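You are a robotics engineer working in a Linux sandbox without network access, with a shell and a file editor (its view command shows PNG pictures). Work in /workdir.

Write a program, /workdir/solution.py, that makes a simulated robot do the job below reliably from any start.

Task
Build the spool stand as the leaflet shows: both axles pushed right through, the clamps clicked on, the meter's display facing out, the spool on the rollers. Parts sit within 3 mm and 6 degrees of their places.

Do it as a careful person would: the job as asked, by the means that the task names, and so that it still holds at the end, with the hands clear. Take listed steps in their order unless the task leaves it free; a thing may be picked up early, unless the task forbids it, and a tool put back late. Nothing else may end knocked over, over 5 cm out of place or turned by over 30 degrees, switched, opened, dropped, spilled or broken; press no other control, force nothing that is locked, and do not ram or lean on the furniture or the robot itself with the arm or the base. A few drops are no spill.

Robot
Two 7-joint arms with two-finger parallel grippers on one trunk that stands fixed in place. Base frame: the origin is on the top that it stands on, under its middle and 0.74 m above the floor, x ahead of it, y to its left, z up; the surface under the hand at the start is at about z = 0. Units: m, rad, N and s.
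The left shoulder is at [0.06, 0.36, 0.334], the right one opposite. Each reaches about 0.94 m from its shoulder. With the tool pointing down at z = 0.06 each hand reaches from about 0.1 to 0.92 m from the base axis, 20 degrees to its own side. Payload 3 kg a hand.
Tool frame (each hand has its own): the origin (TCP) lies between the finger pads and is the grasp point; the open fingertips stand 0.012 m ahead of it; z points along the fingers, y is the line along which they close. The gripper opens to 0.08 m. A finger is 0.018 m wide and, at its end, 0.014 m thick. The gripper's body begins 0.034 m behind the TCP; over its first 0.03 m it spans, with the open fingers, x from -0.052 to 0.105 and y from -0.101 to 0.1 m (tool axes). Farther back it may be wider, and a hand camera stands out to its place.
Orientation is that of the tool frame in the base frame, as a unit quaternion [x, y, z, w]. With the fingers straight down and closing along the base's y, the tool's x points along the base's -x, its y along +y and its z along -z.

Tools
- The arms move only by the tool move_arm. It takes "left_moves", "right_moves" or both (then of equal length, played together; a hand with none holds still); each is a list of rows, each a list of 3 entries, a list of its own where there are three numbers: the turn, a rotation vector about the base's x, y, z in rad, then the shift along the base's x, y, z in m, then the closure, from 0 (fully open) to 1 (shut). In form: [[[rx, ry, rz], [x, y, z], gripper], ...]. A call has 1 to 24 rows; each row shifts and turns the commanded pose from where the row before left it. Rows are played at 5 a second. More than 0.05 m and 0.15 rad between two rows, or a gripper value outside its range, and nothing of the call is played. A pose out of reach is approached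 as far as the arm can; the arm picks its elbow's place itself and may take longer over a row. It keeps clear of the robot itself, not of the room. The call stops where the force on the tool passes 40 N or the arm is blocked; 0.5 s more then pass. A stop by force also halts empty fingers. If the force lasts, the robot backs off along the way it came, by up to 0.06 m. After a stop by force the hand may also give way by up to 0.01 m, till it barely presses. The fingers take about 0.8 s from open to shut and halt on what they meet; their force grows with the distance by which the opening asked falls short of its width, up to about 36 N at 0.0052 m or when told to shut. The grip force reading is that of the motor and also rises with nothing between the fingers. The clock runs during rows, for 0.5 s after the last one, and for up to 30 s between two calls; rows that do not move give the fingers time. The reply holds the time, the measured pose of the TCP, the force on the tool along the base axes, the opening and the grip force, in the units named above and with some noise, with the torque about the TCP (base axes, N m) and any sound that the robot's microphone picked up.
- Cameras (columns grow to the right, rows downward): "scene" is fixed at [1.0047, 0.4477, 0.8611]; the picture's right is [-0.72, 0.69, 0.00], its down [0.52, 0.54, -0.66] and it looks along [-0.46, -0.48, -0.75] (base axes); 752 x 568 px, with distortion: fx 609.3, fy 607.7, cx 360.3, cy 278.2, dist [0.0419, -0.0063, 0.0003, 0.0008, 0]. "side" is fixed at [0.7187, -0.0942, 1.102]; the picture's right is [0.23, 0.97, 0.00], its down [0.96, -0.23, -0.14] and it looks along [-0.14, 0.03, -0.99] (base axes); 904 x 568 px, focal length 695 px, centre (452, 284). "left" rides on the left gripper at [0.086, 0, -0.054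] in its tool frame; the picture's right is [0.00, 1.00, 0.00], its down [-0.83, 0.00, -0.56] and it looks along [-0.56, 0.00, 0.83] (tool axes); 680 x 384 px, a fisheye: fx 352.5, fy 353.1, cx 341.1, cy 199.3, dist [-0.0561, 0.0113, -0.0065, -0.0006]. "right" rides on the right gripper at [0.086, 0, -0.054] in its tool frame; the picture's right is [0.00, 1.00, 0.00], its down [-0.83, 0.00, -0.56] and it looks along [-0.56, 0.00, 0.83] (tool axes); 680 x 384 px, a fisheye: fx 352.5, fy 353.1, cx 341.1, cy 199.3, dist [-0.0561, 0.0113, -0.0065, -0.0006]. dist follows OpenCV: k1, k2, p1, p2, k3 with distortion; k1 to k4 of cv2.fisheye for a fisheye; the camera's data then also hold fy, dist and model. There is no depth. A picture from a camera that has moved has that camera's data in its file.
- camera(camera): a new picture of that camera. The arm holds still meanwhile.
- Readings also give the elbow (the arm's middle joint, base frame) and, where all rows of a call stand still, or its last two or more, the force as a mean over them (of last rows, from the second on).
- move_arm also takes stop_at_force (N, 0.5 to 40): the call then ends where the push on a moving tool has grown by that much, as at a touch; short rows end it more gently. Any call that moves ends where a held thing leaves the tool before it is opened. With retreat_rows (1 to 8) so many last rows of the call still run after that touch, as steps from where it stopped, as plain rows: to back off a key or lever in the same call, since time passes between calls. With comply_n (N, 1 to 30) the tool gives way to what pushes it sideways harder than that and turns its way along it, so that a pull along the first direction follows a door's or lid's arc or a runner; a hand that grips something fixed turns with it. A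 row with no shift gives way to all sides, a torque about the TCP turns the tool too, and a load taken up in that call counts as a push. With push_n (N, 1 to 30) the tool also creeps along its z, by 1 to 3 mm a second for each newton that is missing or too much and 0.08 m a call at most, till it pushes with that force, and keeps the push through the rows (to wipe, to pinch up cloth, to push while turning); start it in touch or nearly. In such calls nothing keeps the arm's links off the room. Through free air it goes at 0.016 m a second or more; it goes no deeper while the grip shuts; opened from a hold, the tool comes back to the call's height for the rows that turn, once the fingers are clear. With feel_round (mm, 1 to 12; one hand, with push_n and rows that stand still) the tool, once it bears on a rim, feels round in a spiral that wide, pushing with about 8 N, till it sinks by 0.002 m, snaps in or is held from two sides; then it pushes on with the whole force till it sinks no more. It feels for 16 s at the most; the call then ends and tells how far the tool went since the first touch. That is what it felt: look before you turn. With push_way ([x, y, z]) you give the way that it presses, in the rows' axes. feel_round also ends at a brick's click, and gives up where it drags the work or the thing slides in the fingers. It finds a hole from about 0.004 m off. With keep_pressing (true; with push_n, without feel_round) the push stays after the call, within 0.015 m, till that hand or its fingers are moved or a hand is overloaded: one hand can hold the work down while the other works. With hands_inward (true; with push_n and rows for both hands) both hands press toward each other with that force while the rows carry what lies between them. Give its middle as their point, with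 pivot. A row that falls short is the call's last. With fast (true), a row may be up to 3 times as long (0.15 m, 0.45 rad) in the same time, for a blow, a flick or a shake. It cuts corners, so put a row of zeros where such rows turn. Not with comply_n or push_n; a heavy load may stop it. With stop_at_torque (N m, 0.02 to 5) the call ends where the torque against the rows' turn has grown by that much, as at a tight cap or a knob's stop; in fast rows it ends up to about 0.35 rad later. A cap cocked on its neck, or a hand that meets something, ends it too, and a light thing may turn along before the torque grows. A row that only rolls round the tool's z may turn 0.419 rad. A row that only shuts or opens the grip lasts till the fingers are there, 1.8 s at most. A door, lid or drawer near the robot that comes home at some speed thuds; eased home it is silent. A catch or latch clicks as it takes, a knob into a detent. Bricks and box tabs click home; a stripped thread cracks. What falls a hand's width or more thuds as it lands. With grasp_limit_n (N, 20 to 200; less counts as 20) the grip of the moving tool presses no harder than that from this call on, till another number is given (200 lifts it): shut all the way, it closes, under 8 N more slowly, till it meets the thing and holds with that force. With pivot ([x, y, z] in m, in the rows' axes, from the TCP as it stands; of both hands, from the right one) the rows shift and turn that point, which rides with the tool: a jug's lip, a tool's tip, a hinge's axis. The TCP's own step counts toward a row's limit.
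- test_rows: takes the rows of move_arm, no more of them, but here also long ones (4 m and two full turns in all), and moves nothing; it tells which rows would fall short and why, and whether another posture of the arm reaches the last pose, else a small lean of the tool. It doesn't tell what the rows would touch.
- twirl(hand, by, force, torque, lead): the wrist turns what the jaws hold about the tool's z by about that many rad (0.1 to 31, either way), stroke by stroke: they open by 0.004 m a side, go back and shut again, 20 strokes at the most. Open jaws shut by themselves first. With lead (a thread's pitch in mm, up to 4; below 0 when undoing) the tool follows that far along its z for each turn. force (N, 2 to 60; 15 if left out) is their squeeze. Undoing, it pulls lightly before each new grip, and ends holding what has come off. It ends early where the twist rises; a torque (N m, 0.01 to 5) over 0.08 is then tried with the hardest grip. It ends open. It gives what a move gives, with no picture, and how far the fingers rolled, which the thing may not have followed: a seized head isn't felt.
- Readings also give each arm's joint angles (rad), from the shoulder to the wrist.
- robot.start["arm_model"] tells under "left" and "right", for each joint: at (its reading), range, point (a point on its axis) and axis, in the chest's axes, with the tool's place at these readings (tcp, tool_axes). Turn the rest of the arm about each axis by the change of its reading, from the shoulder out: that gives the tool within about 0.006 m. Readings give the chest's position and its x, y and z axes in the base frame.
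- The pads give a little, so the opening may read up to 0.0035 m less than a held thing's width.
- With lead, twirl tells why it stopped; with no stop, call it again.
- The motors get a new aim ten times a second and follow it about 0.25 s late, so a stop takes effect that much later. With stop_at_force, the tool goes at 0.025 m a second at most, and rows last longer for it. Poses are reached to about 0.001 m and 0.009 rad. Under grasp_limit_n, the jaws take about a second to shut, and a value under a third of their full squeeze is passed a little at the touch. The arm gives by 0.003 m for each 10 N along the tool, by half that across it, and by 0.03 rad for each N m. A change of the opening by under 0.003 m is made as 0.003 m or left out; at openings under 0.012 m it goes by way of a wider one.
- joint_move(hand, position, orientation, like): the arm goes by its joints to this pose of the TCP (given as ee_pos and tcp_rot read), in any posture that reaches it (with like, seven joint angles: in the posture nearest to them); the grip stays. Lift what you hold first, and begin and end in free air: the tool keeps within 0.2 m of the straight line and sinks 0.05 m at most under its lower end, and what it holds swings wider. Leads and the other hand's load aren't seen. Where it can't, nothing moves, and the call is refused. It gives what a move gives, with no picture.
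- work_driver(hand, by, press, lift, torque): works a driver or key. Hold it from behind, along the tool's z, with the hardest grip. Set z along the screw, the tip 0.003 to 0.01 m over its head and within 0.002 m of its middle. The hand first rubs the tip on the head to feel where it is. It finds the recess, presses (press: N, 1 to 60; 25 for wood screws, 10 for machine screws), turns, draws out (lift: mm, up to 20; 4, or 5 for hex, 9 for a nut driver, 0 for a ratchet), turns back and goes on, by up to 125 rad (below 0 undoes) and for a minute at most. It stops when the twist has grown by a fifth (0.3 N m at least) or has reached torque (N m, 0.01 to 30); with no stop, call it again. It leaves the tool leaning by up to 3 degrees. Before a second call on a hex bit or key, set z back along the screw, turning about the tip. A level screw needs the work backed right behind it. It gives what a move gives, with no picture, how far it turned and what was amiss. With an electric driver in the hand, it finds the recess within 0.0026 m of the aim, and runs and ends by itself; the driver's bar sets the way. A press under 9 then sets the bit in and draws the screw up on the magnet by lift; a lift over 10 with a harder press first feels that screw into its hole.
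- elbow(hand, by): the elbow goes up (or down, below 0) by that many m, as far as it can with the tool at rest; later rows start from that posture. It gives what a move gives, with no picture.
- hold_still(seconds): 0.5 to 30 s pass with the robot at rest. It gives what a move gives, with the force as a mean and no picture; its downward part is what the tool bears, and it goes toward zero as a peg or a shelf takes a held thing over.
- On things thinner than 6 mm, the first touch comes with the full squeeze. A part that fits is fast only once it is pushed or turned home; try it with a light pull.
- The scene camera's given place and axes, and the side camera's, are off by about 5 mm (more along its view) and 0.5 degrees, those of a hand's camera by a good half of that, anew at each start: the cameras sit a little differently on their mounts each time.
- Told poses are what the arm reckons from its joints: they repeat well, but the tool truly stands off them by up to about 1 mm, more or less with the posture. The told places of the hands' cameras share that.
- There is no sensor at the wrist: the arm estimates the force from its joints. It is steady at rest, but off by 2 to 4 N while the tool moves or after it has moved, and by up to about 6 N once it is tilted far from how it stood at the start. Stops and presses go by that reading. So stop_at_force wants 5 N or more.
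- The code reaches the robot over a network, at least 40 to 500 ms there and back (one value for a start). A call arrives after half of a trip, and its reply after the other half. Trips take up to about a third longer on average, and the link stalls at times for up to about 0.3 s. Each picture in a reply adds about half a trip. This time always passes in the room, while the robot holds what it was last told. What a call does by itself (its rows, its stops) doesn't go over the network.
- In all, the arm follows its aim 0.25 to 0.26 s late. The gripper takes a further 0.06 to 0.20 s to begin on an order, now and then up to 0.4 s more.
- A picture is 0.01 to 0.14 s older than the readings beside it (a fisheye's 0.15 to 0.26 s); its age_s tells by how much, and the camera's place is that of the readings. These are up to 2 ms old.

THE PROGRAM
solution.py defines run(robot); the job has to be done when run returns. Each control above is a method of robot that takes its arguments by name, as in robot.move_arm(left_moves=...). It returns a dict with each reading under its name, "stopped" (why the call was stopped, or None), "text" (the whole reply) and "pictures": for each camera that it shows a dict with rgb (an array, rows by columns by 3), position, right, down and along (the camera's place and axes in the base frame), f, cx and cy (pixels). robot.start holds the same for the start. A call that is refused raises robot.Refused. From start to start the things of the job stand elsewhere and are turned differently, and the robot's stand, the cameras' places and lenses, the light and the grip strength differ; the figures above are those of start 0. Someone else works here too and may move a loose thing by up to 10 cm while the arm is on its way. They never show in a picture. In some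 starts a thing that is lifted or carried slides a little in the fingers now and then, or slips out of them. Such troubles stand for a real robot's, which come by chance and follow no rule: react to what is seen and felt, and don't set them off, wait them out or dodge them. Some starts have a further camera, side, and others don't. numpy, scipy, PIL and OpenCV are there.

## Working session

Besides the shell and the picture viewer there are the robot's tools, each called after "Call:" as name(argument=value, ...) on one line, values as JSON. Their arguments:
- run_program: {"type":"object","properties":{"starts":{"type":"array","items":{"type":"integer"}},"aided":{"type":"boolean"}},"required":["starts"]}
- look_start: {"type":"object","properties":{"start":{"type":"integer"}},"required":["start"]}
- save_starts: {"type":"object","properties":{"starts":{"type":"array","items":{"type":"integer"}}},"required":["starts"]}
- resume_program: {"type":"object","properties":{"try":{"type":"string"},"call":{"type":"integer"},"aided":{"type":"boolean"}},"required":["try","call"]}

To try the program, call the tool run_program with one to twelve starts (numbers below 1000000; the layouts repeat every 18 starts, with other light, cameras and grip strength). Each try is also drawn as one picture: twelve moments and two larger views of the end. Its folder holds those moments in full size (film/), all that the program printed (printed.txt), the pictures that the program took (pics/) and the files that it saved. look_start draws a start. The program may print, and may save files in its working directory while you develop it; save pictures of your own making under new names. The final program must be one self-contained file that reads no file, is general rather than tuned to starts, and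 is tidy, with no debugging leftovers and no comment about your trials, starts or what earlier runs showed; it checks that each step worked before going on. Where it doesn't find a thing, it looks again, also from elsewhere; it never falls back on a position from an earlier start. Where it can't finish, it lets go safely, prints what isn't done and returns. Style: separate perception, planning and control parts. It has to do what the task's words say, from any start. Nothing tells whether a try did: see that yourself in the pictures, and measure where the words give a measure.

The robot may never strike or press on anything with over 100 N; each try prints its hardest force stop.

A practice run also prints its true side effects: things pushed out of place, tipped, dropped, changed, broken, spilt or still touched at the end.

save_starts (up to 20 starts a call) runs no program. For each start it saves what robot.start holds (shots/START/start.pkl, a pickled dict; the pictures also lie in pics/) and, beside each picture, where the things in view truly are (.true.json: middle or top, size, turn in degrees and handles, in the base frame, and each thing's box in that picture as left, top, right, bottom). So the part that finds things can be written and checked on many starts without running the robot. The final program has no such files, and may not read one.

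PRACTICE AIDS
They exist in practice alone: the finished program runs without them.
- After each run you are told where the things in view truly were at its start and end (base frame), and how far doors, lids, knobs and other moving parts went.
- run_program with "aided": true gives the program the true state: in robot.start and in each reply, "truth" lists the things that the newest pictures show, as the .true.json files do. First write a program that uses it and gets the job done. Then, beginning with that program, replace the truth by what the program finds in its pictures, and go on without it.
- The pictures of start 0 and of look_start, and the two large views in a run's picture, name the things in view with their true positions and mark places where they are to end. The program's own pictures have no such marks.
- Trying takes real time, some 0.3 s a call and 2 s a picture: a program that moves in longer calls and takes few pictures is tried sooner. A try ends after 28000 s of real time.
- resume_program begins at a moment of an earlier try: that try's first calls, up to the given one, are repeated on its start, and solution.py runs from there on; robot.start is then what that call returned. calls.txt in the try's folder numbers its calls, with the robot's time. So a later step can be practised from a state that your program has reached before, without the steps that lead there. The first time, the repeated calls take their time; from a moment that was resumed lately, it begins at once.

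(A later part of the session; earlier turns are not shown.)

View /workdir/runs/048_start215/film.png

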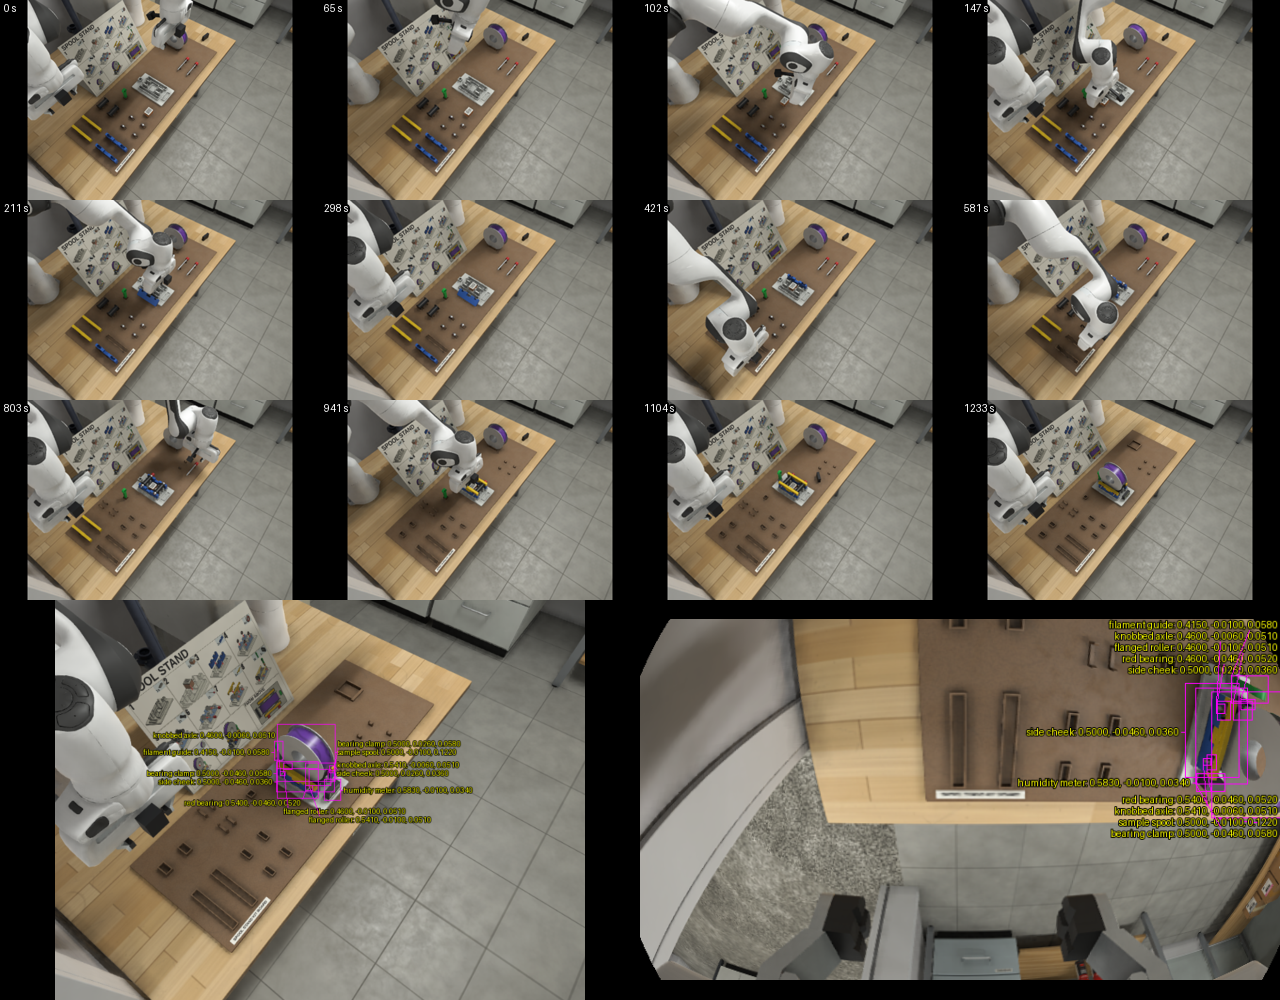

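View /workdir/runs/048_start214/film.png

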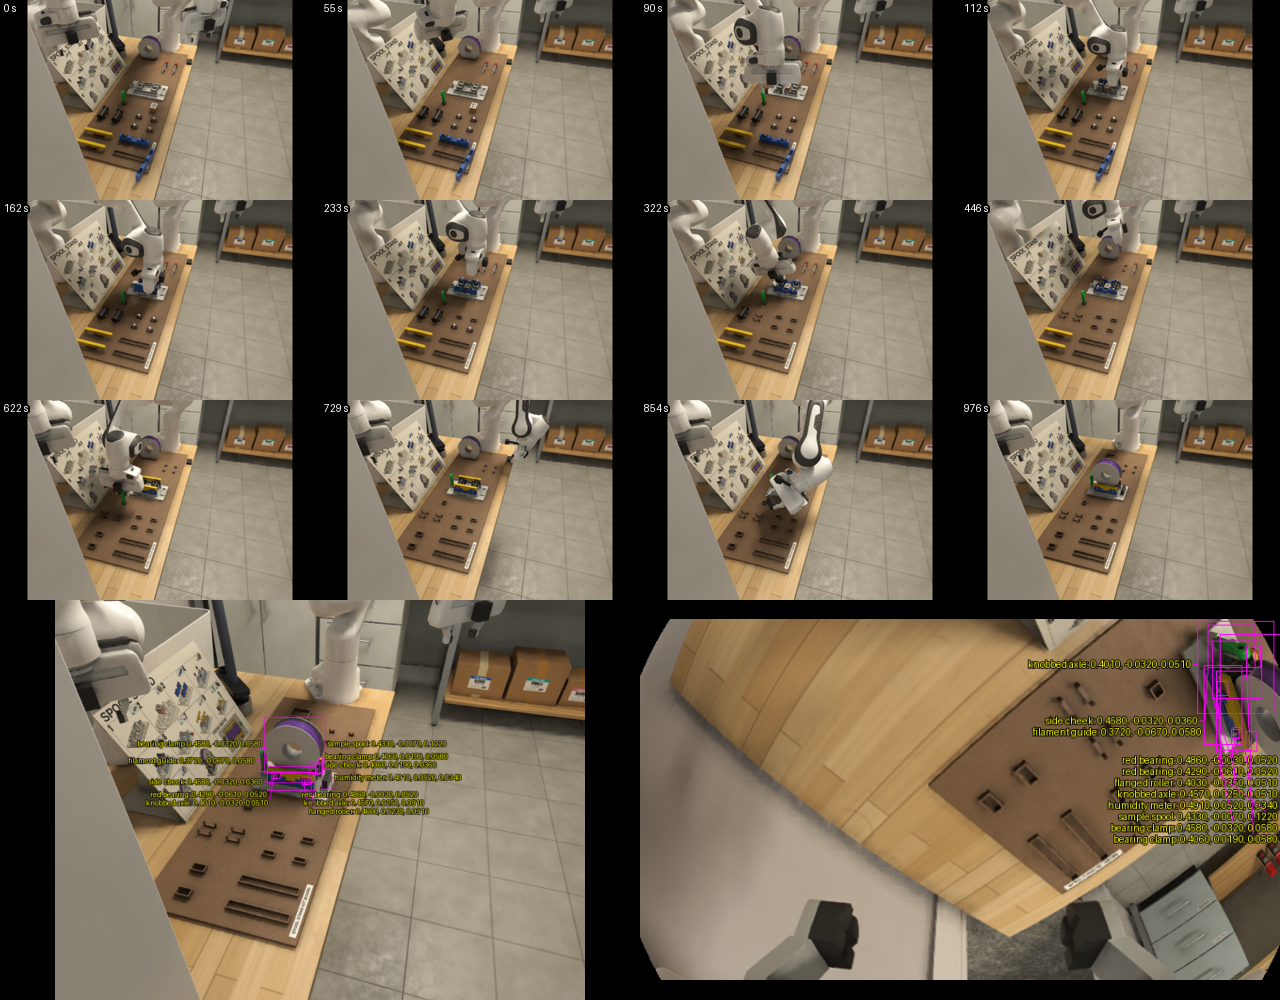

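```bash
cd /workdir && sed -n 55,95p src/20_kit.py
```

```text
                   box(s * 28.4, s * 51.6, -4.4, 4.4, 20, 23)]
        for side in SIGNS:
            solids += [box(s * x0, s * x1, side * 4.4, side * 6, 20, top)
                       for x0, x1, top in ((28.4, 34.5, 37), (34.5, 45.5, 28), (45.5, 51.6, 37))]
    return solids


def base_solids():
    solids = [box(-97.5, 97.5, -57.6, 57.6, 0.8, 9.4), *tray(0, 0, 15.3, 19.3, 2.1, 10, 17.8),
              *tray(83, 0, 8.1, 25.1, 2.2, 10, 18.5), *tray(-85, 0, 7, 7, 2.2, 10, 26.9)]
    for side in SIGNS:
        solids += tray(0, side * 36, 61.2, 7.2, 2, 10, 22.5)
        for x in (-40, 40):
            solids += [box(x + x0, x + x1, side * 11, side * 17, 10, top)
                       for x0, x1, top in ((-15.7, -12.65, 47), (-12.65, 12.65, 31.7), (12.65, 15.7, 47))]
    return solids


BASE = Kind("base", Shape(3.0, grey=base_solids()), [Z], [np.eye(3)])
CARTRIDGE = Kind(
    "cartridge", Shape(orange=[box(-13.9, 13.9, -17.9, 17.9, 0, 25.3)], grey=[box(-14, 14, -18, 18, 25.3, 28)]),
    [Z, X, Y, -Z], turns(Z, 2),
    [Grip((0, 0, 20), Y, 36, (7, 3)), Grip((0, 0, 14), Z, 28, (0, 6), 2),
     *(Grip((0, 0, z), axis, width, (0, 7), 2) for z in (4, 14) for axis, width in ((X, 28), (Y, 36)))],
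    ("orange", "grey"))
CHEEK = Kind(
    "cheek", Shape(blue=cheek_solids()), [Z, Y, -Z], turns(Z, 2),
    [*(Grip((x, 0, 29), Y, 12, (8,)) for x in (-40, 40)), *(Grip((x, 0, 12), Y, 12, (0, 8), 3) for x in (-40, 0, 40)),
     *(Grip((x, 0, 18.5), Z, 37, (0, 8, 11), 2) for x in (-54, -21, 21, 54)), Grip((0, 0, 11.5), Z, 23, (8, 11), 2, 5),
     *(Grip((s * 36.35, 0, 34.5), X, 47.3, (4, 8), 4, 5) for s in SIGNS)])
BEARING = Kind(
    "bearing", Shape(1.2, steel=[cylinder(1, 11, -3.42, 3.42), cylinder(1, 5.8, -3.6, 3.6)],
                     red=[cylinder(1, 8.8, -3.51, 3.51)]),
    [Z, Y], both_ends(turns(Y, 24)),
    [Grip((0, 0, 0), Y, 7, (13.5,)), *(Grip((0, 0, 0), r @ X, 22, (4, 9.5, 11.2), 3) for r in turns(Y, 12)[:6])],
    ("steel", "red"))
ROLLER = Kind(
    "roller", Shape(dark=[cylinder(1, 12, -26, 26), *(cylinder(1, 16, s * 26, s * 29) for s in SIGNS)]),
    [Z, Y], both_ends(turns(Y, 24)),
    [*(Grip((0, y, 0), r @ X, 24, (4,), abs(y) / 4) for y in (0, -14, 14) for r in turns(Y, 24)[:12]),
     Grip((0, 0, 0), Y, 58, (0, 8), 3)])
```

```bash
cd /workdir && ls runs/048_start214/film runs/048_start214/pics | tail -32 | tr '\n' ' '; tail -75 runs/048_start214/calls.txt | awk '{printf "%s %s %s | ", $1,$2,$4}'; echo; cat src/80_control.py
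```

```text
521_right.json 521_right.png 525_left.json 525_left.png 538_left.json 538_left.png 544_left.json 544_left.png 547_left.json 547_left.png 551_left.json 551_left.png 556_right.json 556_right.png 560_right.json 560_right.png 569_right.json 569_right.png 577_right.json 577_right.png 585_right.json 585_right.png 589_right.json 589_right.png 599_right.json 599_right.png 607_right.json 607_right.png 610_right.json 610_right.png 615_left.json 615_left.png 489 861.6 move_arm | 490 862.5 move_arm | 491 864.7 move_arm | 492 864.8 camera | 493 866.6 move_arm | 494 868.4 move_arm | 495 868.5 camera | 496 868.9 test_rows | 497 874.4 move_arm | 498 877.8 move_arm | 499 877.9 camera | 500 878.3 test_rows | 501 883.4 move_arm | 502 883.5 test_rows | 503 888.3 move_arm | 504 888.4 camera | 505 890.9 test_rows | 506 895.3 move_arm | 507 896.2 elbow | 508 896.2 camera | 509 898.8 test_rows | 510 898.9 test_rows | 511 901.8 move_arm | 512 903.0 move_arm | 513 905.4 test_rows | 514 907.4 move_arm | 515 908.2 elbow | 516 908.3 camera | 517 910.8 test_rows | 518 910.9 test_rows | 519 912.4 move_arm | 520 913.6 move_arm | 521 916.0 test_rows | 522 918.0 move_arm | 523 918.9 elbow | 524 918.9 camera | 525 921.5 test_rows | 526 921.8 test_rows | 527 922.5 move_arm | 528 923.7 move_arm | 529 926.1 test_rows | 530 928.3 move_arm | 531 929.1 elbow | 532 929.2 camera | 533 931.9 test_rows | 534 936.0 move_arm | 535 936.9 elbow | 536 937.0 camera | 537 938.4 move_arm | 538 939.4 move_arm | 539 941.8 move_arm | 540 943.6 move_arm | 541 944.8 move_arm | 542 945.0 test_rows | 543 949.1 move_arm | 544 950.0 elbow | 545 950.0 camera | 546 951.6 move_arm | 547 952.6 move_arm | 548 953.5 move_arm | 549 954.5 move_arm | 550 955.5 move_arm | 551 956.4 move_arm | 552 958.8 move_arm | 553 958.9 camera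 | 554 960.6 move_arm | 555 962.4 move_arm | 556 962.5 camera | 557 962.8 test_rows | 558 966.8 move_arm | 559 966.9 test_rows | 560 971.9 move_arm | 561 971.9 camera | 562 972.2 test_rows | 563 975.7 move_arm | 


# ---------------------------------------------------------------------------------------------
# Control
# ---------------------------------------------------------------------------------------------

def tool_at_start(robot, side):
    return make_pose(robot.start[f"{side}_ee_pos"], Rotation.from_quat(robot.start[f"{side}_tcp_rot"]).as_matrix())


class Blocked(Trouble):
    """An arm can't get to where it is sent."""


class Slip(Trouble):
    """A part has left the hand."""

    def __init__(self, part):
        super().__init__(f"the {part.kind.name} slipped out of the hand")
        self.part = part


class Arm:
    """One arm with its gripper and camera, and the part that it holds."""

    def __init__(self, robot, side):
        start = robot.start
        self.robot, self.side, self.reply = robot, side, start
        chest = make_pose(start["chest position"], Rotation.from_matrix(start["chest axes"]).as_matrix().T)
        self.chain = Chain(start["arm_model"][side], chest)
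        self.aim, self.opening, self.mount = self.pose, WIDEST, np.eye(4)
        self.load, self.grasp, self.misses, self.snaps = None, None, 0, 0
        self.parked, self.crowded = False, False

    def read(self, name):
        return np.array(self.reply[f"{self.side}_{name}"])

    @property
    def pose(self):
        return make_pose(self.read("ee_pos"), Rotation.from_quat(self.read("tcp_rot")).as_matrix())

    @property
    def joints(self):
        return self.read("joint angles")

    @property
    def width(self):
        return float(self.read("grip_width")) / MM

    @property
    def holds(self):
        """Whether the jaws stand as far apart as the grasp is wide."""
        return 0.6 * self.grasp.grip.width < self.width < self.grasp.grip.width + 3

    def bodies(self, pose):
        """The hand and its load with the tool at a pose."""
        hand = Body(hand_shape(round(max(self.width, self.opening))), pose)
        return [hand, Body(self.load.shape, pose @ invert(self.grasp.pose))] if self.load else [hand]

    def ask(self, name, **arguments):
        try:
            reply = getattr(self.robot, name)(**arguments)
        except self.robot.Refused as refusal:
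            raise Trouble(f"the robot refused: {refusal}") from refusal
        self.crowded = "meet the other arm" in reply["text"]
        return reply

    def command(self, name, **arguments):
        self.reply = self.ask(name, **arguments)
        self.snaps += "snap" in self.reply["text"]

    def rehearse(self, poses):
        """Makes sure that the robot could take the tool through poses."""
        poses = [self.aim, *poses[::-1][::1 + len(poses) // 24][::-1]]
        rows = [[turn_between(start, end).tolist(), (end - start)[:3, 3].tolist(), 1 - self.opening / WIDEST]
                for start, end in zip(poses, poses[1:])]
        if "would fall short" in self.ask("test_rows", **{f"{self.side}_moves": rows})["text"]:
            raise Blocked(f"the {self.side} arm would fall short")

    def raise_elbow(self):
        self.command("elbow", hand=self.side, by=0.3)

    def swing_elbow(self, postures):
        """Goes through postures that leave the tool where it is, as far as the robot will."""
        place, turned = self.aim[:3, 3].tolist(), Rotation.from_matrix(self.aim[:3, :3]).as_quat().tolist()
        with contextlib.suppress(Trouble):
            for posture in postures:
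                self.command("joint_move", hand=self.side, position=place, orientation=turned, like=posture.tolist())

    def photograph(self):
        return self.ask("camera", camera=self.side)["pictures"][self.side]

    def look(self):
        return Picture(self.photograph(), self.mount, [Body(fingers_shape(round(self.width)), self.pose)])

    def play(self, poses, step=0.045, wait=0, touch=None):
        """Moves the tool through poses. With `touch` (N) it stops at a touch, and tells whether it got through."""
        rows, closure = [], 1 - self.opening / WIDEST
        for start, end in zip([self.aim, *poses], poses):
            rotation, shift = turn_between(start, end), (end - start)[:3, 3]
            count = int(np.ceil(max(np.linalg.norm(shift) / step, np.linalg.norm(rotation) / 0.14) - 1e-6))
            rows += [[(rotation / count).tolist(), (shift / count).tolist(), closure] for _ in range(count)]
        rows += [[[0, 0, 0], [0, 0, 0], closure]] * wait
        stopped, options, self.parked = None, {"stop_at_force": touch} if touch else {}, False
        while rows and not stopped:
            self.command("move_arm", **{f"{self.side}_moves": rows[:24]}, **options)
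            rows, stopped = rows[24:], self.reply["stopped"]
        self.aim = poses[-1] if len(poses) else self.aim
        fell_short = distance(self.aim, self.pose) > 0.02
        if stopped or fell_short:
            self.aim = self.pose
        if self.load:
            self.load.pose = self.pose @ invert(self.grasp.pose)
            if not self.holds or "left the tool" in (stopped or ""):
                part, self.load = self.load, None
                raise Slip(part)
        if stopped and not (touch and "as much as was asked" in stopped):
            self.chain.jams += [self.joints] * ("blocked" in stopped)
            raise Blocked(f"the {self.side} arm was {stopped}")
        if fell_short and not stopped:
            raise Blocked(f"the {self.side} arm fell short")
        return not stopped

    def shift(self, vector, **options):
        return self.play([moved(self.aim, vector)], **options)

    def settle(self, goal, way, within):
        """Corrects the aim until the tool and its load read as being in line with a pose."""
        marks = carry(invert(self.pose), self.load.corners) if self.load else np.zeros((1, 3))
        for _ in range(5):
            shift, rotation = (goal - self.pose)[:3, 3], turn_between(self.pose, goal)
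            if np.linalg.norm(np.cross(carry(goal, marks) - carry(self.pose, marks), way), axis=1).max() < within:
                return
            rotation *= np.abs(rotation) > 0.35 * DEG
            self.play([moved(self.aim, 0.8 * (shift - way * (shift @ way)), 0.6 * rotation)], wait=1)

    def set_jaws(self, opening):
        self.opening = opening
        self.play([], wait=2)

    def take(self, part, grasp, twist=0.0):
        """Closes in on a part from a little way back, and grips it, which turns it by the twist."""
        goal, opening = moved(part.pose @ grasp.pose, rotation=twist * Z), self.opening
        self.play([backed(goal, 0.03)], step=0.01, wait=1)
        self.settle(goal, goal[:3, 2], 0.7 * MM)
        self.shift(goal[:3, 2] * (goal[:3, 2] @ (goal - self.pose)[:3, 3]), step=0.004, wait=1, touch=8)
        if distance(self.pose, goal) < 3.5 * MM:
            part.pose = goal @ invert(grasp.pose)
            self.grasp = grasp.as_measured(part, self.pose)
            self.set_jaws(0)
            if self.holds:
                self.load, self.misses = part, 0
                part.held, part.missed = True, ()
                return
        part.missed += (goal,)
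        self.let_go(opening)
        raise Trouble(f"the {self.side} hand missed the {part.kind.name}")

    def push(self, goal, way, step):
        """Pushes the load along a way, as a step asks; tells whether the tool got to its goal."""
        def short():
            return way @ (goal - self.pose)[:3, 3] / MM

        self.shift((short() + step.beyond) * MM * way, step=step.pace * MM, wait=1, touch=step.touch)
        NOTE("push", self.load, self.load.pose, short(), (self.reply["stopped"], self.read("force"), invert(goal) @ self.pose))
        return short() < step.slack

    def press(self):
        """Presses the load down firmly, and eases off again."""
        self.shift(-18 * MM * Z, step=1.5 * MM, touch=28)
        NOTE("click", self.load, self.load.pose, self.snaps, (self.reply["stopped"], self.read("force")))
        self.play([self.pose], wait=1)

    def let_go(self, opening):
        """Opens the jaws and draws back along the fingers."""
        if self.load:
            self.load.held, self.load = False, None
        self.set_jaws(opening)
        self.shift(-0.045 * self.aim[:3, 2], step=0.012, wait=2)
```

Call:
run_program(starts=[220,221,222,223,224,225])

```text
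start 220: the program ran to its end; ended at 984 s after 470 calls; force stops 0; side effects: none; picture: runs/049_start220/film.png
truly, at the start (base frame, m): side cheek middle [0.55, -0.405, 0.027], turned 90.0 degrees; side cheek middle [0.55, -0.343, 0.027], turned 90.0 degrees; red bearing middle [0.589, -0.265, 0.019], turned 0.0 degrees; red bearing middle [0.589, -0.205, 0.019], turned 0.0 degrees; red bearing middle [0.519, -0.265, 0.019], turned 0.0 degrees; red bearing middle [0.519, -0.205, 0.019], turned 0.0 degrees; flanged roller middle [0.429, -0.235, 0.026], turned 0.0 degrees; knobbed axle middle [0.594, 0.222, 0.021], turned 0.0 degrees; flanged roller middle [0.359, -0.235, 0.026], turned 0.0 degrees; knobbed axle middle [0.534, 0.222, 0.021], turned 0.0 degrees; desiccant cartridge middle [0.57, -0.135, 0.022], turned 90.0 degrees; humidity meter middle [0.609, 0.412, 0.024], turned -4.0 degrees; filament guide middle [0.42, -0.135, 0.048], turned 90.0 degrees; sample spool middle [0.41, 0.32, 0.08], turned -140.0 degrees; bearing clamp middle [0.395, -0.405, 0.022], turned 90.0 degrees; bearing clamp middle [0.395, -0.343, 0.022], turned 90.0 degrees
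truly, at the end (base frame, m): side cheek middle [0.5, -0.046, 0.036], turned 90.0 degrees; side cheek middle [0.5, 0.026, 0.036], turned 90.0 degrees; red bearing middle [0.54, -0.046, 0.052], turned 0.0 degrees; red bearing middle [0.54, 0.026, 0.052], turned -180.0 degrees; red bearing middle [0.46, -0.046, 0.052], turned 0.0 degrees; red bearing middle [0.459, 0.026, 0.052], turned 0.0 degrees; flanged roller middle [0.459, -0.01, 0.051], turned -1.0 degrees; knobbed axle middle [0.54, -0.006, 0.051], turned 0.0 degrees; flanged roller middle [0.54, -0.01, 0.051], turned 0.0 degrees; knobbed axle middle [0.459, -0.007, 0.051], turned 0.0 degrees; desiccant cartridge middle [0.5, -0.01, 0.032], turned 90.0 degrees; humidity meter middle [0.583, -0.01, 0.034], turned 90.0 degrees; filament guide middle [0.415, -0.01, 0.058], turned 90.0 degrees; sample spool middle [0.5, -0.01, 0.122], turned 1.0 degrees; bearing clamp middle [0.5, -0.046, 0.058], turned 90.0 degrees; bearing clamp middle [0.5, 0.026, 0.058], turned 90.0 degrees

start 221: the program ran to its end; ended at 794 s after 445 calls; force stops 0; side effects: none; picture: runs/049_start221/film.png
truly, at the start (base frame, m): side cheek middle [0.55, -0.455, 0.027], turned 90.0 degrees; side cheek middle [0.55, -0.393, 0.027], turned 90.0 degrees; red bearing middle [0.589, -0.315, 0.019], turned 0.0 degrees; red bearing middle [0.589, -0.255, 0.019], turned 0.0 degrees; red bearing middle [0.519, -0.315, 0.019], turned 0.0 degrees; red bearing middle [0.519, -0.255, 0.019], turned 0.0 degrees; flanged roller middle [0.429, -0.285, 0.026], turned 0.0 degrees; knobbed axle middle [0.594, 0.172, 0.021], turned 0.0 degrees; flanged roller middle [0.359, -0.285, 0.026], turned 0.0 degrees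; knobbed axle middle [0.534, 0.172, 0.021], turned 0.0 degrees; desiccant cartridge middle [0.57, -0.185, 0.022], turned 90.0 degrees; humidity meter middle [0.618, 0.302, 0.024], turned 173.0 degrees; filament guide middle [0.42, -0.185, 0.048], turned 90.0 degrees; sample spool middle [0.41, 0.27, 0.08], turned -140.0 degrees; bearing clamp middle [0.395, -0.455, 0.022], turned 90.0 degrees; bearing clamp middle [0.395, -0.393, 0.022], turned 90.0 degrees
truly, at the end (base frame, m): side cheek middle [0.5, -0.096, 0.036], turned 90.0 degrees; side cheek middle [0.5, -0.024, 0.036], turned 90.0 degrees; red bearing middle [0.54, -0.097, 0.052], turned 0.0 degrees; red bearing middle [0.541, -0.024, 0.052], turned 0.0 degrees; red bearing middle [0.459, -0.097, 0.052], turned 0.0 degrees; red bearing middle [0.46, -0.024, 0.052], turned 0.0 degrees; flanged roller middle [0.459, -0.06, 0.051], turned 0.0 degrees; knobbed axle middle [0.541, -0.056, 0.051], turned 0.0 degrees; flanged roller middle [0.541, -0.06, 0.051], turned 0.0 degrees; knobbed axle middle [0.46, -0.056, 0.051], turned 0.0 degrees; desiccant cartridge middle [0.5, -0.06, 0.032], turned 90.0 degrees; humidity meter middle [0.583, -0.061, 0.034], turned 90.0 degrees; filament guide middle [0.415, -0.06, 0.058], turned 90.0 degrees; sample spool middle [0.5, -0.059, 0.122], turned 0.0 degrees; bearing clamp middle [0.5, -0.096, 0.058], turned 90.0 degrees; bearing clamp middle [0.5, -0.024, 0.058], turned 90.0 degrees

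start 222: the program ran to its end; ended at 776 s after 434 calls; force stops 0; side effects: none; picture: runs/049_start222/film.png
truly, at the start (base frame, m): side cheek middle [0.624, -0.448, 0.027], turned 5.0 degrees; side cheek middle [0.55, -0.343, 0.027], turned 90.0 degrees; red bearing middle [0.589, -0.265, 0.019], turned 0.0 degrees; red bearing middle [0.589, -0.205, 0.019], turned 0.0 degrees; red bearing middle [0.519, -0.265, 0.019], turned 0.0 degrees; red bearing middle [0.519, -0.205, 0.019], turned 0.0 degrees; flanged roller middle [0.429, -0.235, 0.026], turned 0.0 degrees; knobbed axle middle [0.594, 0.222, 0.021], turned 0.0 degrees; flanged roller middle [0.359, -0.235, 0.026], turned 0.0 degrees; knobbed axle middle [0.534, 0.222, 0.021], turned 0.0 degrees; desiccant cartridge middle [0.57, -0.135, 0.022], turned 90.0 degrees; humidity meter middle [0.5, 0.46, 0.016], turned -58.0 degrees; filament guide middle [0.42, -0.135, 0.048], turned 90.0 degrees; sample spool middle [0.41, 0.32, 0.08], turned -3.0 degrees; bearing clamp middle [0.395, -0.405, 0.022], turned 90.0 degrees; bearing clamp middle [0.395, -0.343, 0.022], turned 90.0 degrees
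truly, at the end (base frame, m): side cheek middle [0.5, -0.046, 0.036], turned -90.0 degrees; side cheek middle [0.5, 0.026, 0.036], turned 90.0 degrees; red bearing middle [0.541, -0.046, 0.052], turned 1.0 degrees; red bearing middle [0.541, 0.026, 0.052], turned 0.0 degrees; red bearing middle [0.46, -0.046, 0.052], turned 0.0 degrees; red bearing middle [0.46, 0.026, 0.052], turned 0.0 degrees; flanged roller middle [0.46, -0.01, 0.051], turned -2.0 degrees; knobbed axle middle [0.541, -0.006, 0.051], turned 180.0 degrees; flanged roller middle [0.541, -0.01, 0.051], turned 180.0 degrees; knobbed axle middle [0.46, -0.006, 0.051], turned 0.0 degrees; desiccant cartridge middle [0.5, -0.01, 0.032], turned 90.0 degrees; humidity meter middle [0.583, -0.01, 0.034], turned 91.0 degrees; filament guide middle [0.415, -0.01, 0.058], turned 90.0 degrees; sample spool middle [0.5, -0.009, 0.122], turned 0.0 degrees; bearing clamp middle [0.5, -0.046, 0.058], turned 90.0 degrees; bearing clamp middle [0.5, 0.026, 0.058], turned 90.0 degrees

start 223: the program ran to its end; ended at 840 s after 468 calls; force stops 0; side effects: none; picture: runs/049_start223/film.png
truly, at the start (base frame, m): side cheek middle [0.55, -0.405, 0.027], turned 90.0 degrees; side cheek middle [0.55, -0.343, 0.027], turned 90.0 degrees; red bearing middle [0.589, -0.265, 0.019], turned 0.0 degrees; red bearing middle [0.589, -0.205, 0.019], turned 0.0 degrees; red bearing middle [0.519, -0.265, 0.019], turned 0.0 degrees; red bearing middle [0.519, -0.205, 0.019], turned 0.0 degrees; flanged roller middle [0.429, -0.235, 0.026], turned 0.0 degrees; knobbed axle middle [0.594, 0.222, 0.021], turned 0.0 degrees; flanged roller middle [0.359, -0.235, 0.026], turned 0.0 degrees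; knobbed axle middle [0.534, 0.222, 0.021], turned 0.0 degrees; desiccant cartridge middle [0.57, -0.135, 0.022], turned 90.0 degrees; humidity meter middle [0.62, 0.355, 0.024], turned -16.0 degrees; filament guide middle [0.42, -0.135, 0.048], turned 90.0 degrees; sample spool middle [0.41, 0.32, 0.08], turned -140.0 degrees; bearing clamp middle [0.395, -0.405, 0.022], turned 90.0 degrees; bearing clamp middle [0.395, -0.343, 0.022], turned 90.0 degrees
truly, at the end (base frame, m): side cheek middle [0.501, -0.046, 0.037], turned 90.0 degrees; side cheek middle [0.501, 0.026, 0.036], turned 90.0 degrees; red bearing middle [0.541, -0.046, 0.052], turned 0.0 degrees; red bearing middle [0.541, 0.026, 0.052], turned 0.0 degrees; red bearing middle [0.46, -0.046, 0.052], turned 0.0 degrees; red bearing middle [0.46, 0.026, 0.052], turned 0.0 degrees; flanged roller middle [0.46, -0.011, 0.051], turned -1.0 degrees; knobbed axle middle [0.541, -0.007, 0.051], turned 1.0 degrees; flanged roller middle [0.541, -0.01, 0.051], turned 1.0 degrees; knobbed axle middle [0.46, -0.005, 0.051], turned 0.0 degrees; desiccant cartridge middle [0.501, -0.01, 0.032], turned 90.0 degrees; humidity meter middle [0.583, -0.01, 0.034], turned 90.0 degrees; filament guide middle [0.415, -0.01, 0.058], turned 90.0 degrees; sample spool middle [0.5, -0.009, 0.122], turned 0.0 degrees; bearing clamp middle [0.501, -0.046, 0.058], turned 90.0 degrees; bearing clamp middle [0.5, 0.026, 0.058], turned 90.0 degrees

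start 224: the program ran to its end; ended at 1827 s after 1024 calls; force stops 0; side effects: none; picture: runs/049_start224/film.png
truly, at the start (base frame, m): side cheek middle [0.55, -0.405, 0.027], turned 90.0 degrees; side cheek middle [0.55, -0.343, 0.027], turned 90.0 degrees; red bearing middle [0.589, -0.265, 0.019], turned 0.0 degrees; red bearing middle [0.589, -0.205, 0.019], turned 0.0 degrees; red bearing middle [0.519, -0.265, 0.019], turned 0.0 degrees; red bearing middle [0.519, -0.205, 0.019], turned 0.0 degrees; flanged roller middle [0.429, -0.235, 0.026], turned 0.0 degrees; knobbed axle middle [0.594, 0.222, 0.021], turned 0.0 degrees; flanged roller middle [0.359, -0.235, 0.026], turned 0.0 degrees; knobbed axle middle [0.534, 0.222, 0.021], turned 0.0 degrees; desiccant cartridge middle [0.57, -0.135, 0.022], turned 90.0 degrees; humidity meter middle [0.63, 0.393, 0.024], turned -139.0 degrees; filament guide middle [0.42, -0.135, 0.048], turned 90.0 degrees; sample spool middle [0.41, 0.32, 0.08], turned -139.0 degrees; bearing clamp middle [0.395, -0.405, 0.022], turned 90.0 degrees; bearing clamp middle [0.395, -0.343, 0.022], turned 90.0 degrees
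truly, at the end (base frame, m): side cheek middle [0.502, -0.046, 0.037], turned 90.0 degrees; side cheek middle [0.502, 0.026, 0.037], turned 90.0 degrees; red bearing middle [0.541, -0.046, 0.052], turned 0.0 degrees; red bearing middle [0.541, 0.026, 0.052], turned 0.0 degrees; red bearing middle [0.462, -0.046, 0.052], turned 0.0 degrees; red bearing middle [0.462, 0.026, 0.052], turned 0.0 degrees; flanged roller middle [0.462, -0.009, 0.051], turned 0.0 degrees; knobbed axle middle [0.462, -0.004, 0.051], turned 0.0 degrees; flanged roller middle [0.541, -0.01, 0.051], turned -180.0 degrees; knobbed axle middle [0.541, -0.006, 0.051], turned -180.0 degrees; desiccant cartridge middle [0.502, -0.01, 0.032], turned 90.0 degrees; humidity meter middle [0.63, 0.393, 0.024], turned -139.0 degrees; filament guide middle [0.42, -0.135, 0.048], turned 90.0 degrees; sample spool middle [0.518, -0.13, 0.078], turned -45.0 degrees; bearing clamp middle [0.522, 0.111, 0.022], turned 64.0 degrees; bearing clamp middle [0.502, 0.026, 0.058], turned 90.0 degrees
axle: the axle slipped out of the hand
axle: the axle is not where it was
axle: the left hand missed the axle
axle: the axle is not where it was
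axle: the axle is not where it was
clamp: the right hand missed the clamp
clamp: the right hand missed the clamp
clamp: the clamp did not go in
clamp: the clamp did not go in
clamp: the clamp did not go in
clamp: the clamp did not go in
clamp: the clamp did not go in
clamp: the clamp did not go in
clamp: the clamp did not go in
clamp: the clamp did not go in
clamp: the clamp did not go in
clamp: the clamp did not go in
clamp: the clamp did not go in
clamp: the clamp did not go in
clamp: the clamp has slid in the hand
clamp: the clamp did not go in
clamp: the clamp did not go in
clamp: the clamp did not go in
clamp: the clamp did not go in
clamp: the clamp has slid in the hand
clamp: the clamp did not go in
clamp: the clamp did not go in
clamp: the clamp has slid in the hand
clamp: the clamp has slid in the hand
clamp: the clamp did not go in
clamp: the clamp did not go in
Stopped: the clamp could not be put in. Not done: clamp, guide, meter, spool.

start 225: the program ran to its end; ended at 824 s after 452 calls; force stops 0; side effects: none; picture: runs/049_start225/film.png
truly, at the start (base frame, m): side cheek middle [0.55, -0.405, 0.027], turned 90.0 degrees; side cheek middle [0.623, -0.258, 0.027], turned -3.0 degrees; red bearing middle [0.589, -0.265, 0.019], turned 0.0 degrees; red bearing middle [0.589, -0.205, 0.019], turned 0.0 degrees; red bearing middle [0.519, -0.265, 0.019], turned 0.0 degrees; red bearing middle [0.519, -0.205, 0.019], turned 0.0 degrees; flanged roller middle [0.429, -0.235, 0.026], turned 0.0 degrees; knobbed axle middle [0.594, 0.222, 0.021], turned 0.0 degrees; flanged roller middle [0.359, -0.235, 0.026], turned 0.0 degrees; knobbed axle middle [0.534, 0.222, 0.021], turned 0.0 degrees; desiccant cartridge middle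 [0.57, -0.135, 0.022], turned 90.0 degrees; humidity meter middle [0.602, 0.425, 0.024], turned 68.0 degrees; filament guide middle [0.42, -0.135, 0.048], turned 90.0 degrees; sample spool middle [0.41, 0.32, 0.08], turned -134.0 degrees; bearing clamp middle [0.395, -0.405, 0.022], turned 90.0 degrees; bearing clamp middle [0.395, -0.343, 0.022], turned 90.0 degrees
truly, at the end (base frame, m): side cheek middle [0.5, -0.046, 0.036], turned 90.0 degrees; side cheek middle [0.5, 0.026, 0.036], turned 90.0 degrees; red bearing middle [0.54, -0.046, 0.052], turned 0.0 degrees; red bearing middle [0.54, 0.026, 0.052], turned 0.0 degrees; red bearing middle [0.459, -0.046, 0.052], turned 0.0 degrees; red bearing middle [0.46, 0.026, 0.052], turned 0.0 degrees; flanged roller middle [0.459, -0.01, 0.051], turned -180.0 degrees; knobbed axle middle [0.54, -0.006, 0.051], turned -180.0 degrees; flanged roller middle [0.541, -0.01, 0.051], turned 0.0 degrees; knobbed axle middle [0.459, -0.006, 0.051], turned 0.0 degrees; desiccant cartridge middle [0.5, -0.01, 0.032], turned 90.0 degrees; humidity meter middle [0.583, -0.01, 0.034], turned 90.0 degrees; filament guide middle [0.415, -0.01, 0.058], turned 90.0 degrees; sample spool middle [0.5, -0.009, 0.122], turned 0.0 degrees; bearing clamp middle [0.5, -0.046, 0.058], turned 90.0 degrees; bearing clamp middle [0.5, 0.026, 0.058], turned 90.0 degrees
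```

View /workdir/runs/049_start224/film.png

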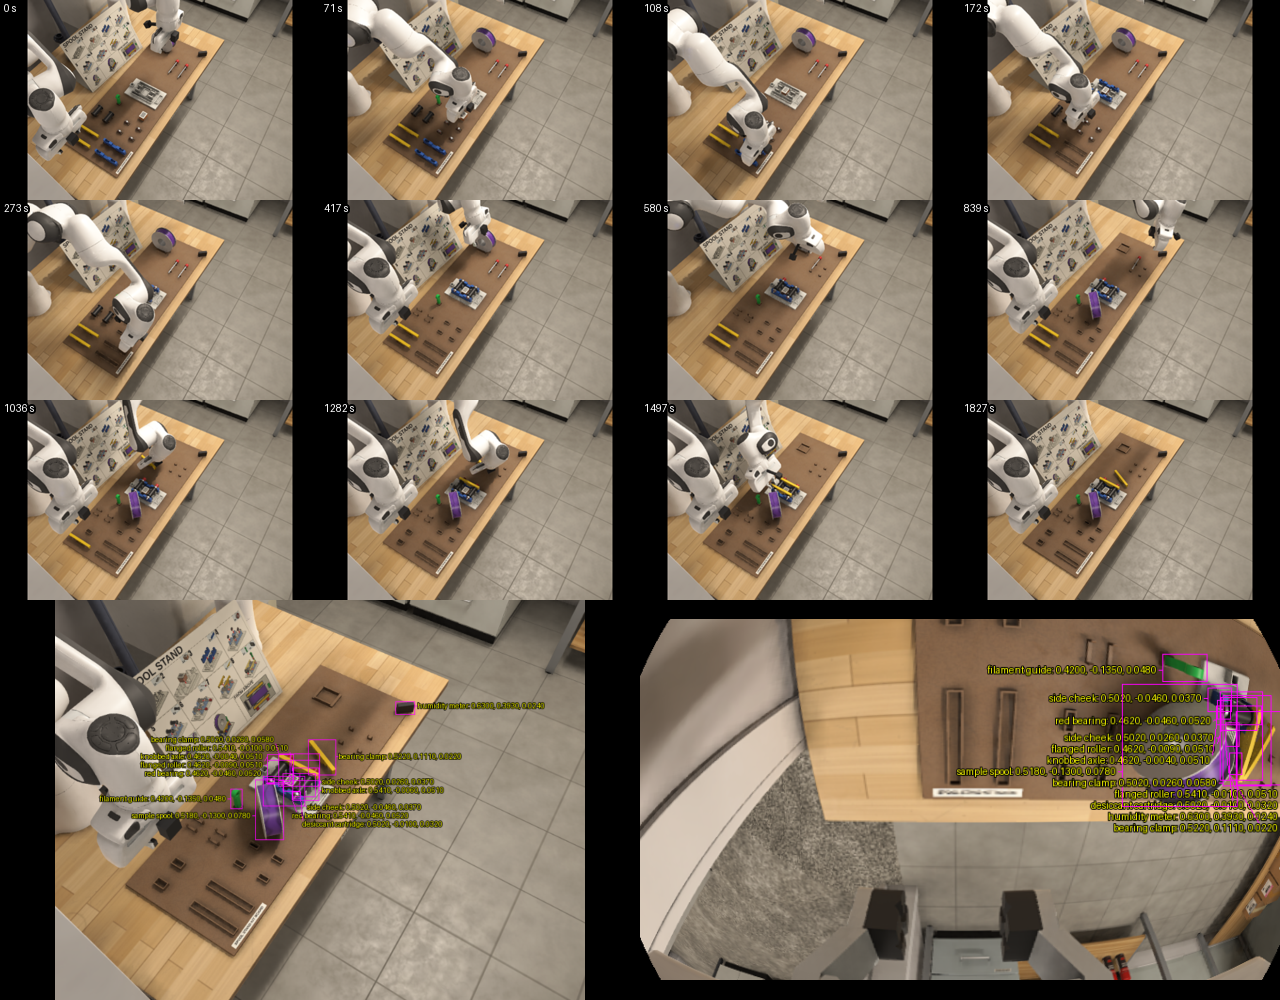

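```bash
cd /workdir && ls runs/049_start224/pics/*.png | xargs -n1 basename | sed 's/.png//' | sort -n | tr '\n' ' '; echo; grep camera runs/049_start224/calls.txt | awk '{printf "%s:%s ", $1,$2}'
```

```text
000_left 000_right 000_scene 000_side 005_left 009_left 013_left 016_left 022_right 026_right 030_right 035_right 041_right 045_right 055_right 058_right 062_right 066_right 070_right 079_right 087_right 091_right 096_right 100_right 108_right 111_right 114_right 119_right 123_right 132_right 135_right 138_right 143_right 146_right 155_right 160_right 163_right 168_right 172_right 182_right 185_right 189_right 194_right 199_right 208_right 213_right 216_right 221_right 225_right 234_right 240_right 243_right 248_right 254_right 264_right 268_right 272_right 278_left 282_left 297_right 303_left 306_left 309_left 314_left 317_left 320_left 334_left 342_left 345_left 351_left 354_left 360_right 366_left 369_left 372_left 376_left 380_left 383_left 394_left 400_right 406_left 409_left 412_left 415_left 420_left 424_left 430_right 436_left 439_left 442_left 445_left 449_left 454_left 458_left 474_left 478_left 486_left 489_left 495_left 498_left 504_right 507_right 516_right 519_right 530_right 533_right 541_right 549_right 557_right 563_right 582_left 586_left 594_left 598_left 603_left 606_left 612_right 615_right 626_right 630_right 637_right 640_right 658_left 663_left 672_left 676_left 683_left 687_left 704_left 708_left 717_left 721_left 728_left 741_left 756_left 760_left 768_left 772_left 779_left 784_left 792_left 797_right 809_right 813_right 817_right 824_right 827_right 838_right 842_right 847_left 860_left 868_left 875_left 883_left 893_left 897_right 912_right 917_right 924_right 929_right 939_right 943_right 948_left 962_left 970_left 975_left 978_left 988_left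 992_left 996_right 1009_right 1013_right 1017_right 1021_left 1034_left 1042_left 1050_left 1053_left 1061_left 1066_right 
5:4.9 8:8.0 11:11.0 14:14.1 19:19.0 22:22.1 26:26.2 30:30.2 34:65.1 37:71.0 45:81.5 48:85.4 51:88.8 54:96.7 57:103.0 64:114.4 71:124.1 74:127.6 78:135.8 81:142.6 88:153.7 91:158.0 94:161.5 98:168.3 101:172.4 109:183.5 112:187.6 115:191.0 119:197.2 122:202.6 130:213.7 134:218.9 137:222.4 141:230.6 145:237.7 154:249.7 157:253.8 160:257.5 165:266.6 169:274.2 178:286.2 182:291.3 185:294.8 189:305.5 193:319.0 201:334.5 206:342.3 209:345.8 214:356.1 219:373.1 228:388.7 232:395.4 235:399.2 241:412.4 244:420.2 258:440.4 264:449.9 267:453.1 270:456.5 274:463.9 277:479.4 280:487.5 292:516.3 300:537.0 303:540.4 308:561.3 311:570.8 316:580.6 322:591.1 325:594.5 328:597.9 332:605.4 335:624.5 338:633.7 348:655.4 354:666.2 360:676.9 363:680.3 366:683.7 369:688.3 373:712.9 377:727.3 383:740.8 388:750.4 391:753.8 394:757.2 397:761.8 401:785.2 405:801.5 409:807.6 424:839.7 428:853.0 436:864.2 439:867.3 444:885.9 447:889.4 453:903.0 456:909.0 465:924.7 468:930.8 478:948.1 481:955.0 489:967.9 497:976.8 504:984.5 510:991.6 529:1026.6 533:1034.3 540:1044.2 544:1049.2 549:1056.3 552:1059.3 558:1070.1 561:1075.5 571:1092.5 575:1097.4 582:1105.1 585:1109.2 603:1145.8 607:1153.0 616:1168.4 620:1173.5 627:1181.6 631:1186.5 647:1216.4 651:1223.3 660:1238.9 664:1243.8 671:1251.7 684:1266.9 698:1292.4 702:1299.6 710:1313.2 714:1318.1 721:1325.9 726:1331.8 734:1349.2 738:1355.7 750:1375.8 754:1387.2 758:1391.9 765:1399.6 768:1403.7 778:1426.5 782:1431.4 787:1439.2 800:1465.4 808:1474.5 815:1482.2 823:1491.2 832:1508.9 836:1515.2 851:1545.9 856:1552.0 863:1559.5 868:1565.5 877:1587.1 881:1591.8 886:1599.6 900:1626.6 908:1635.6 913:1639.9 916:1644.0 925:1661.8 929:1666.1 933:1672.6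 946:1693.7 950:1701.0 954:1705.4 958:1712.0 971:1737.3 979:1746.3 986:1754.6 989:1758.7 997:1775.8 1002:1783.0 
```

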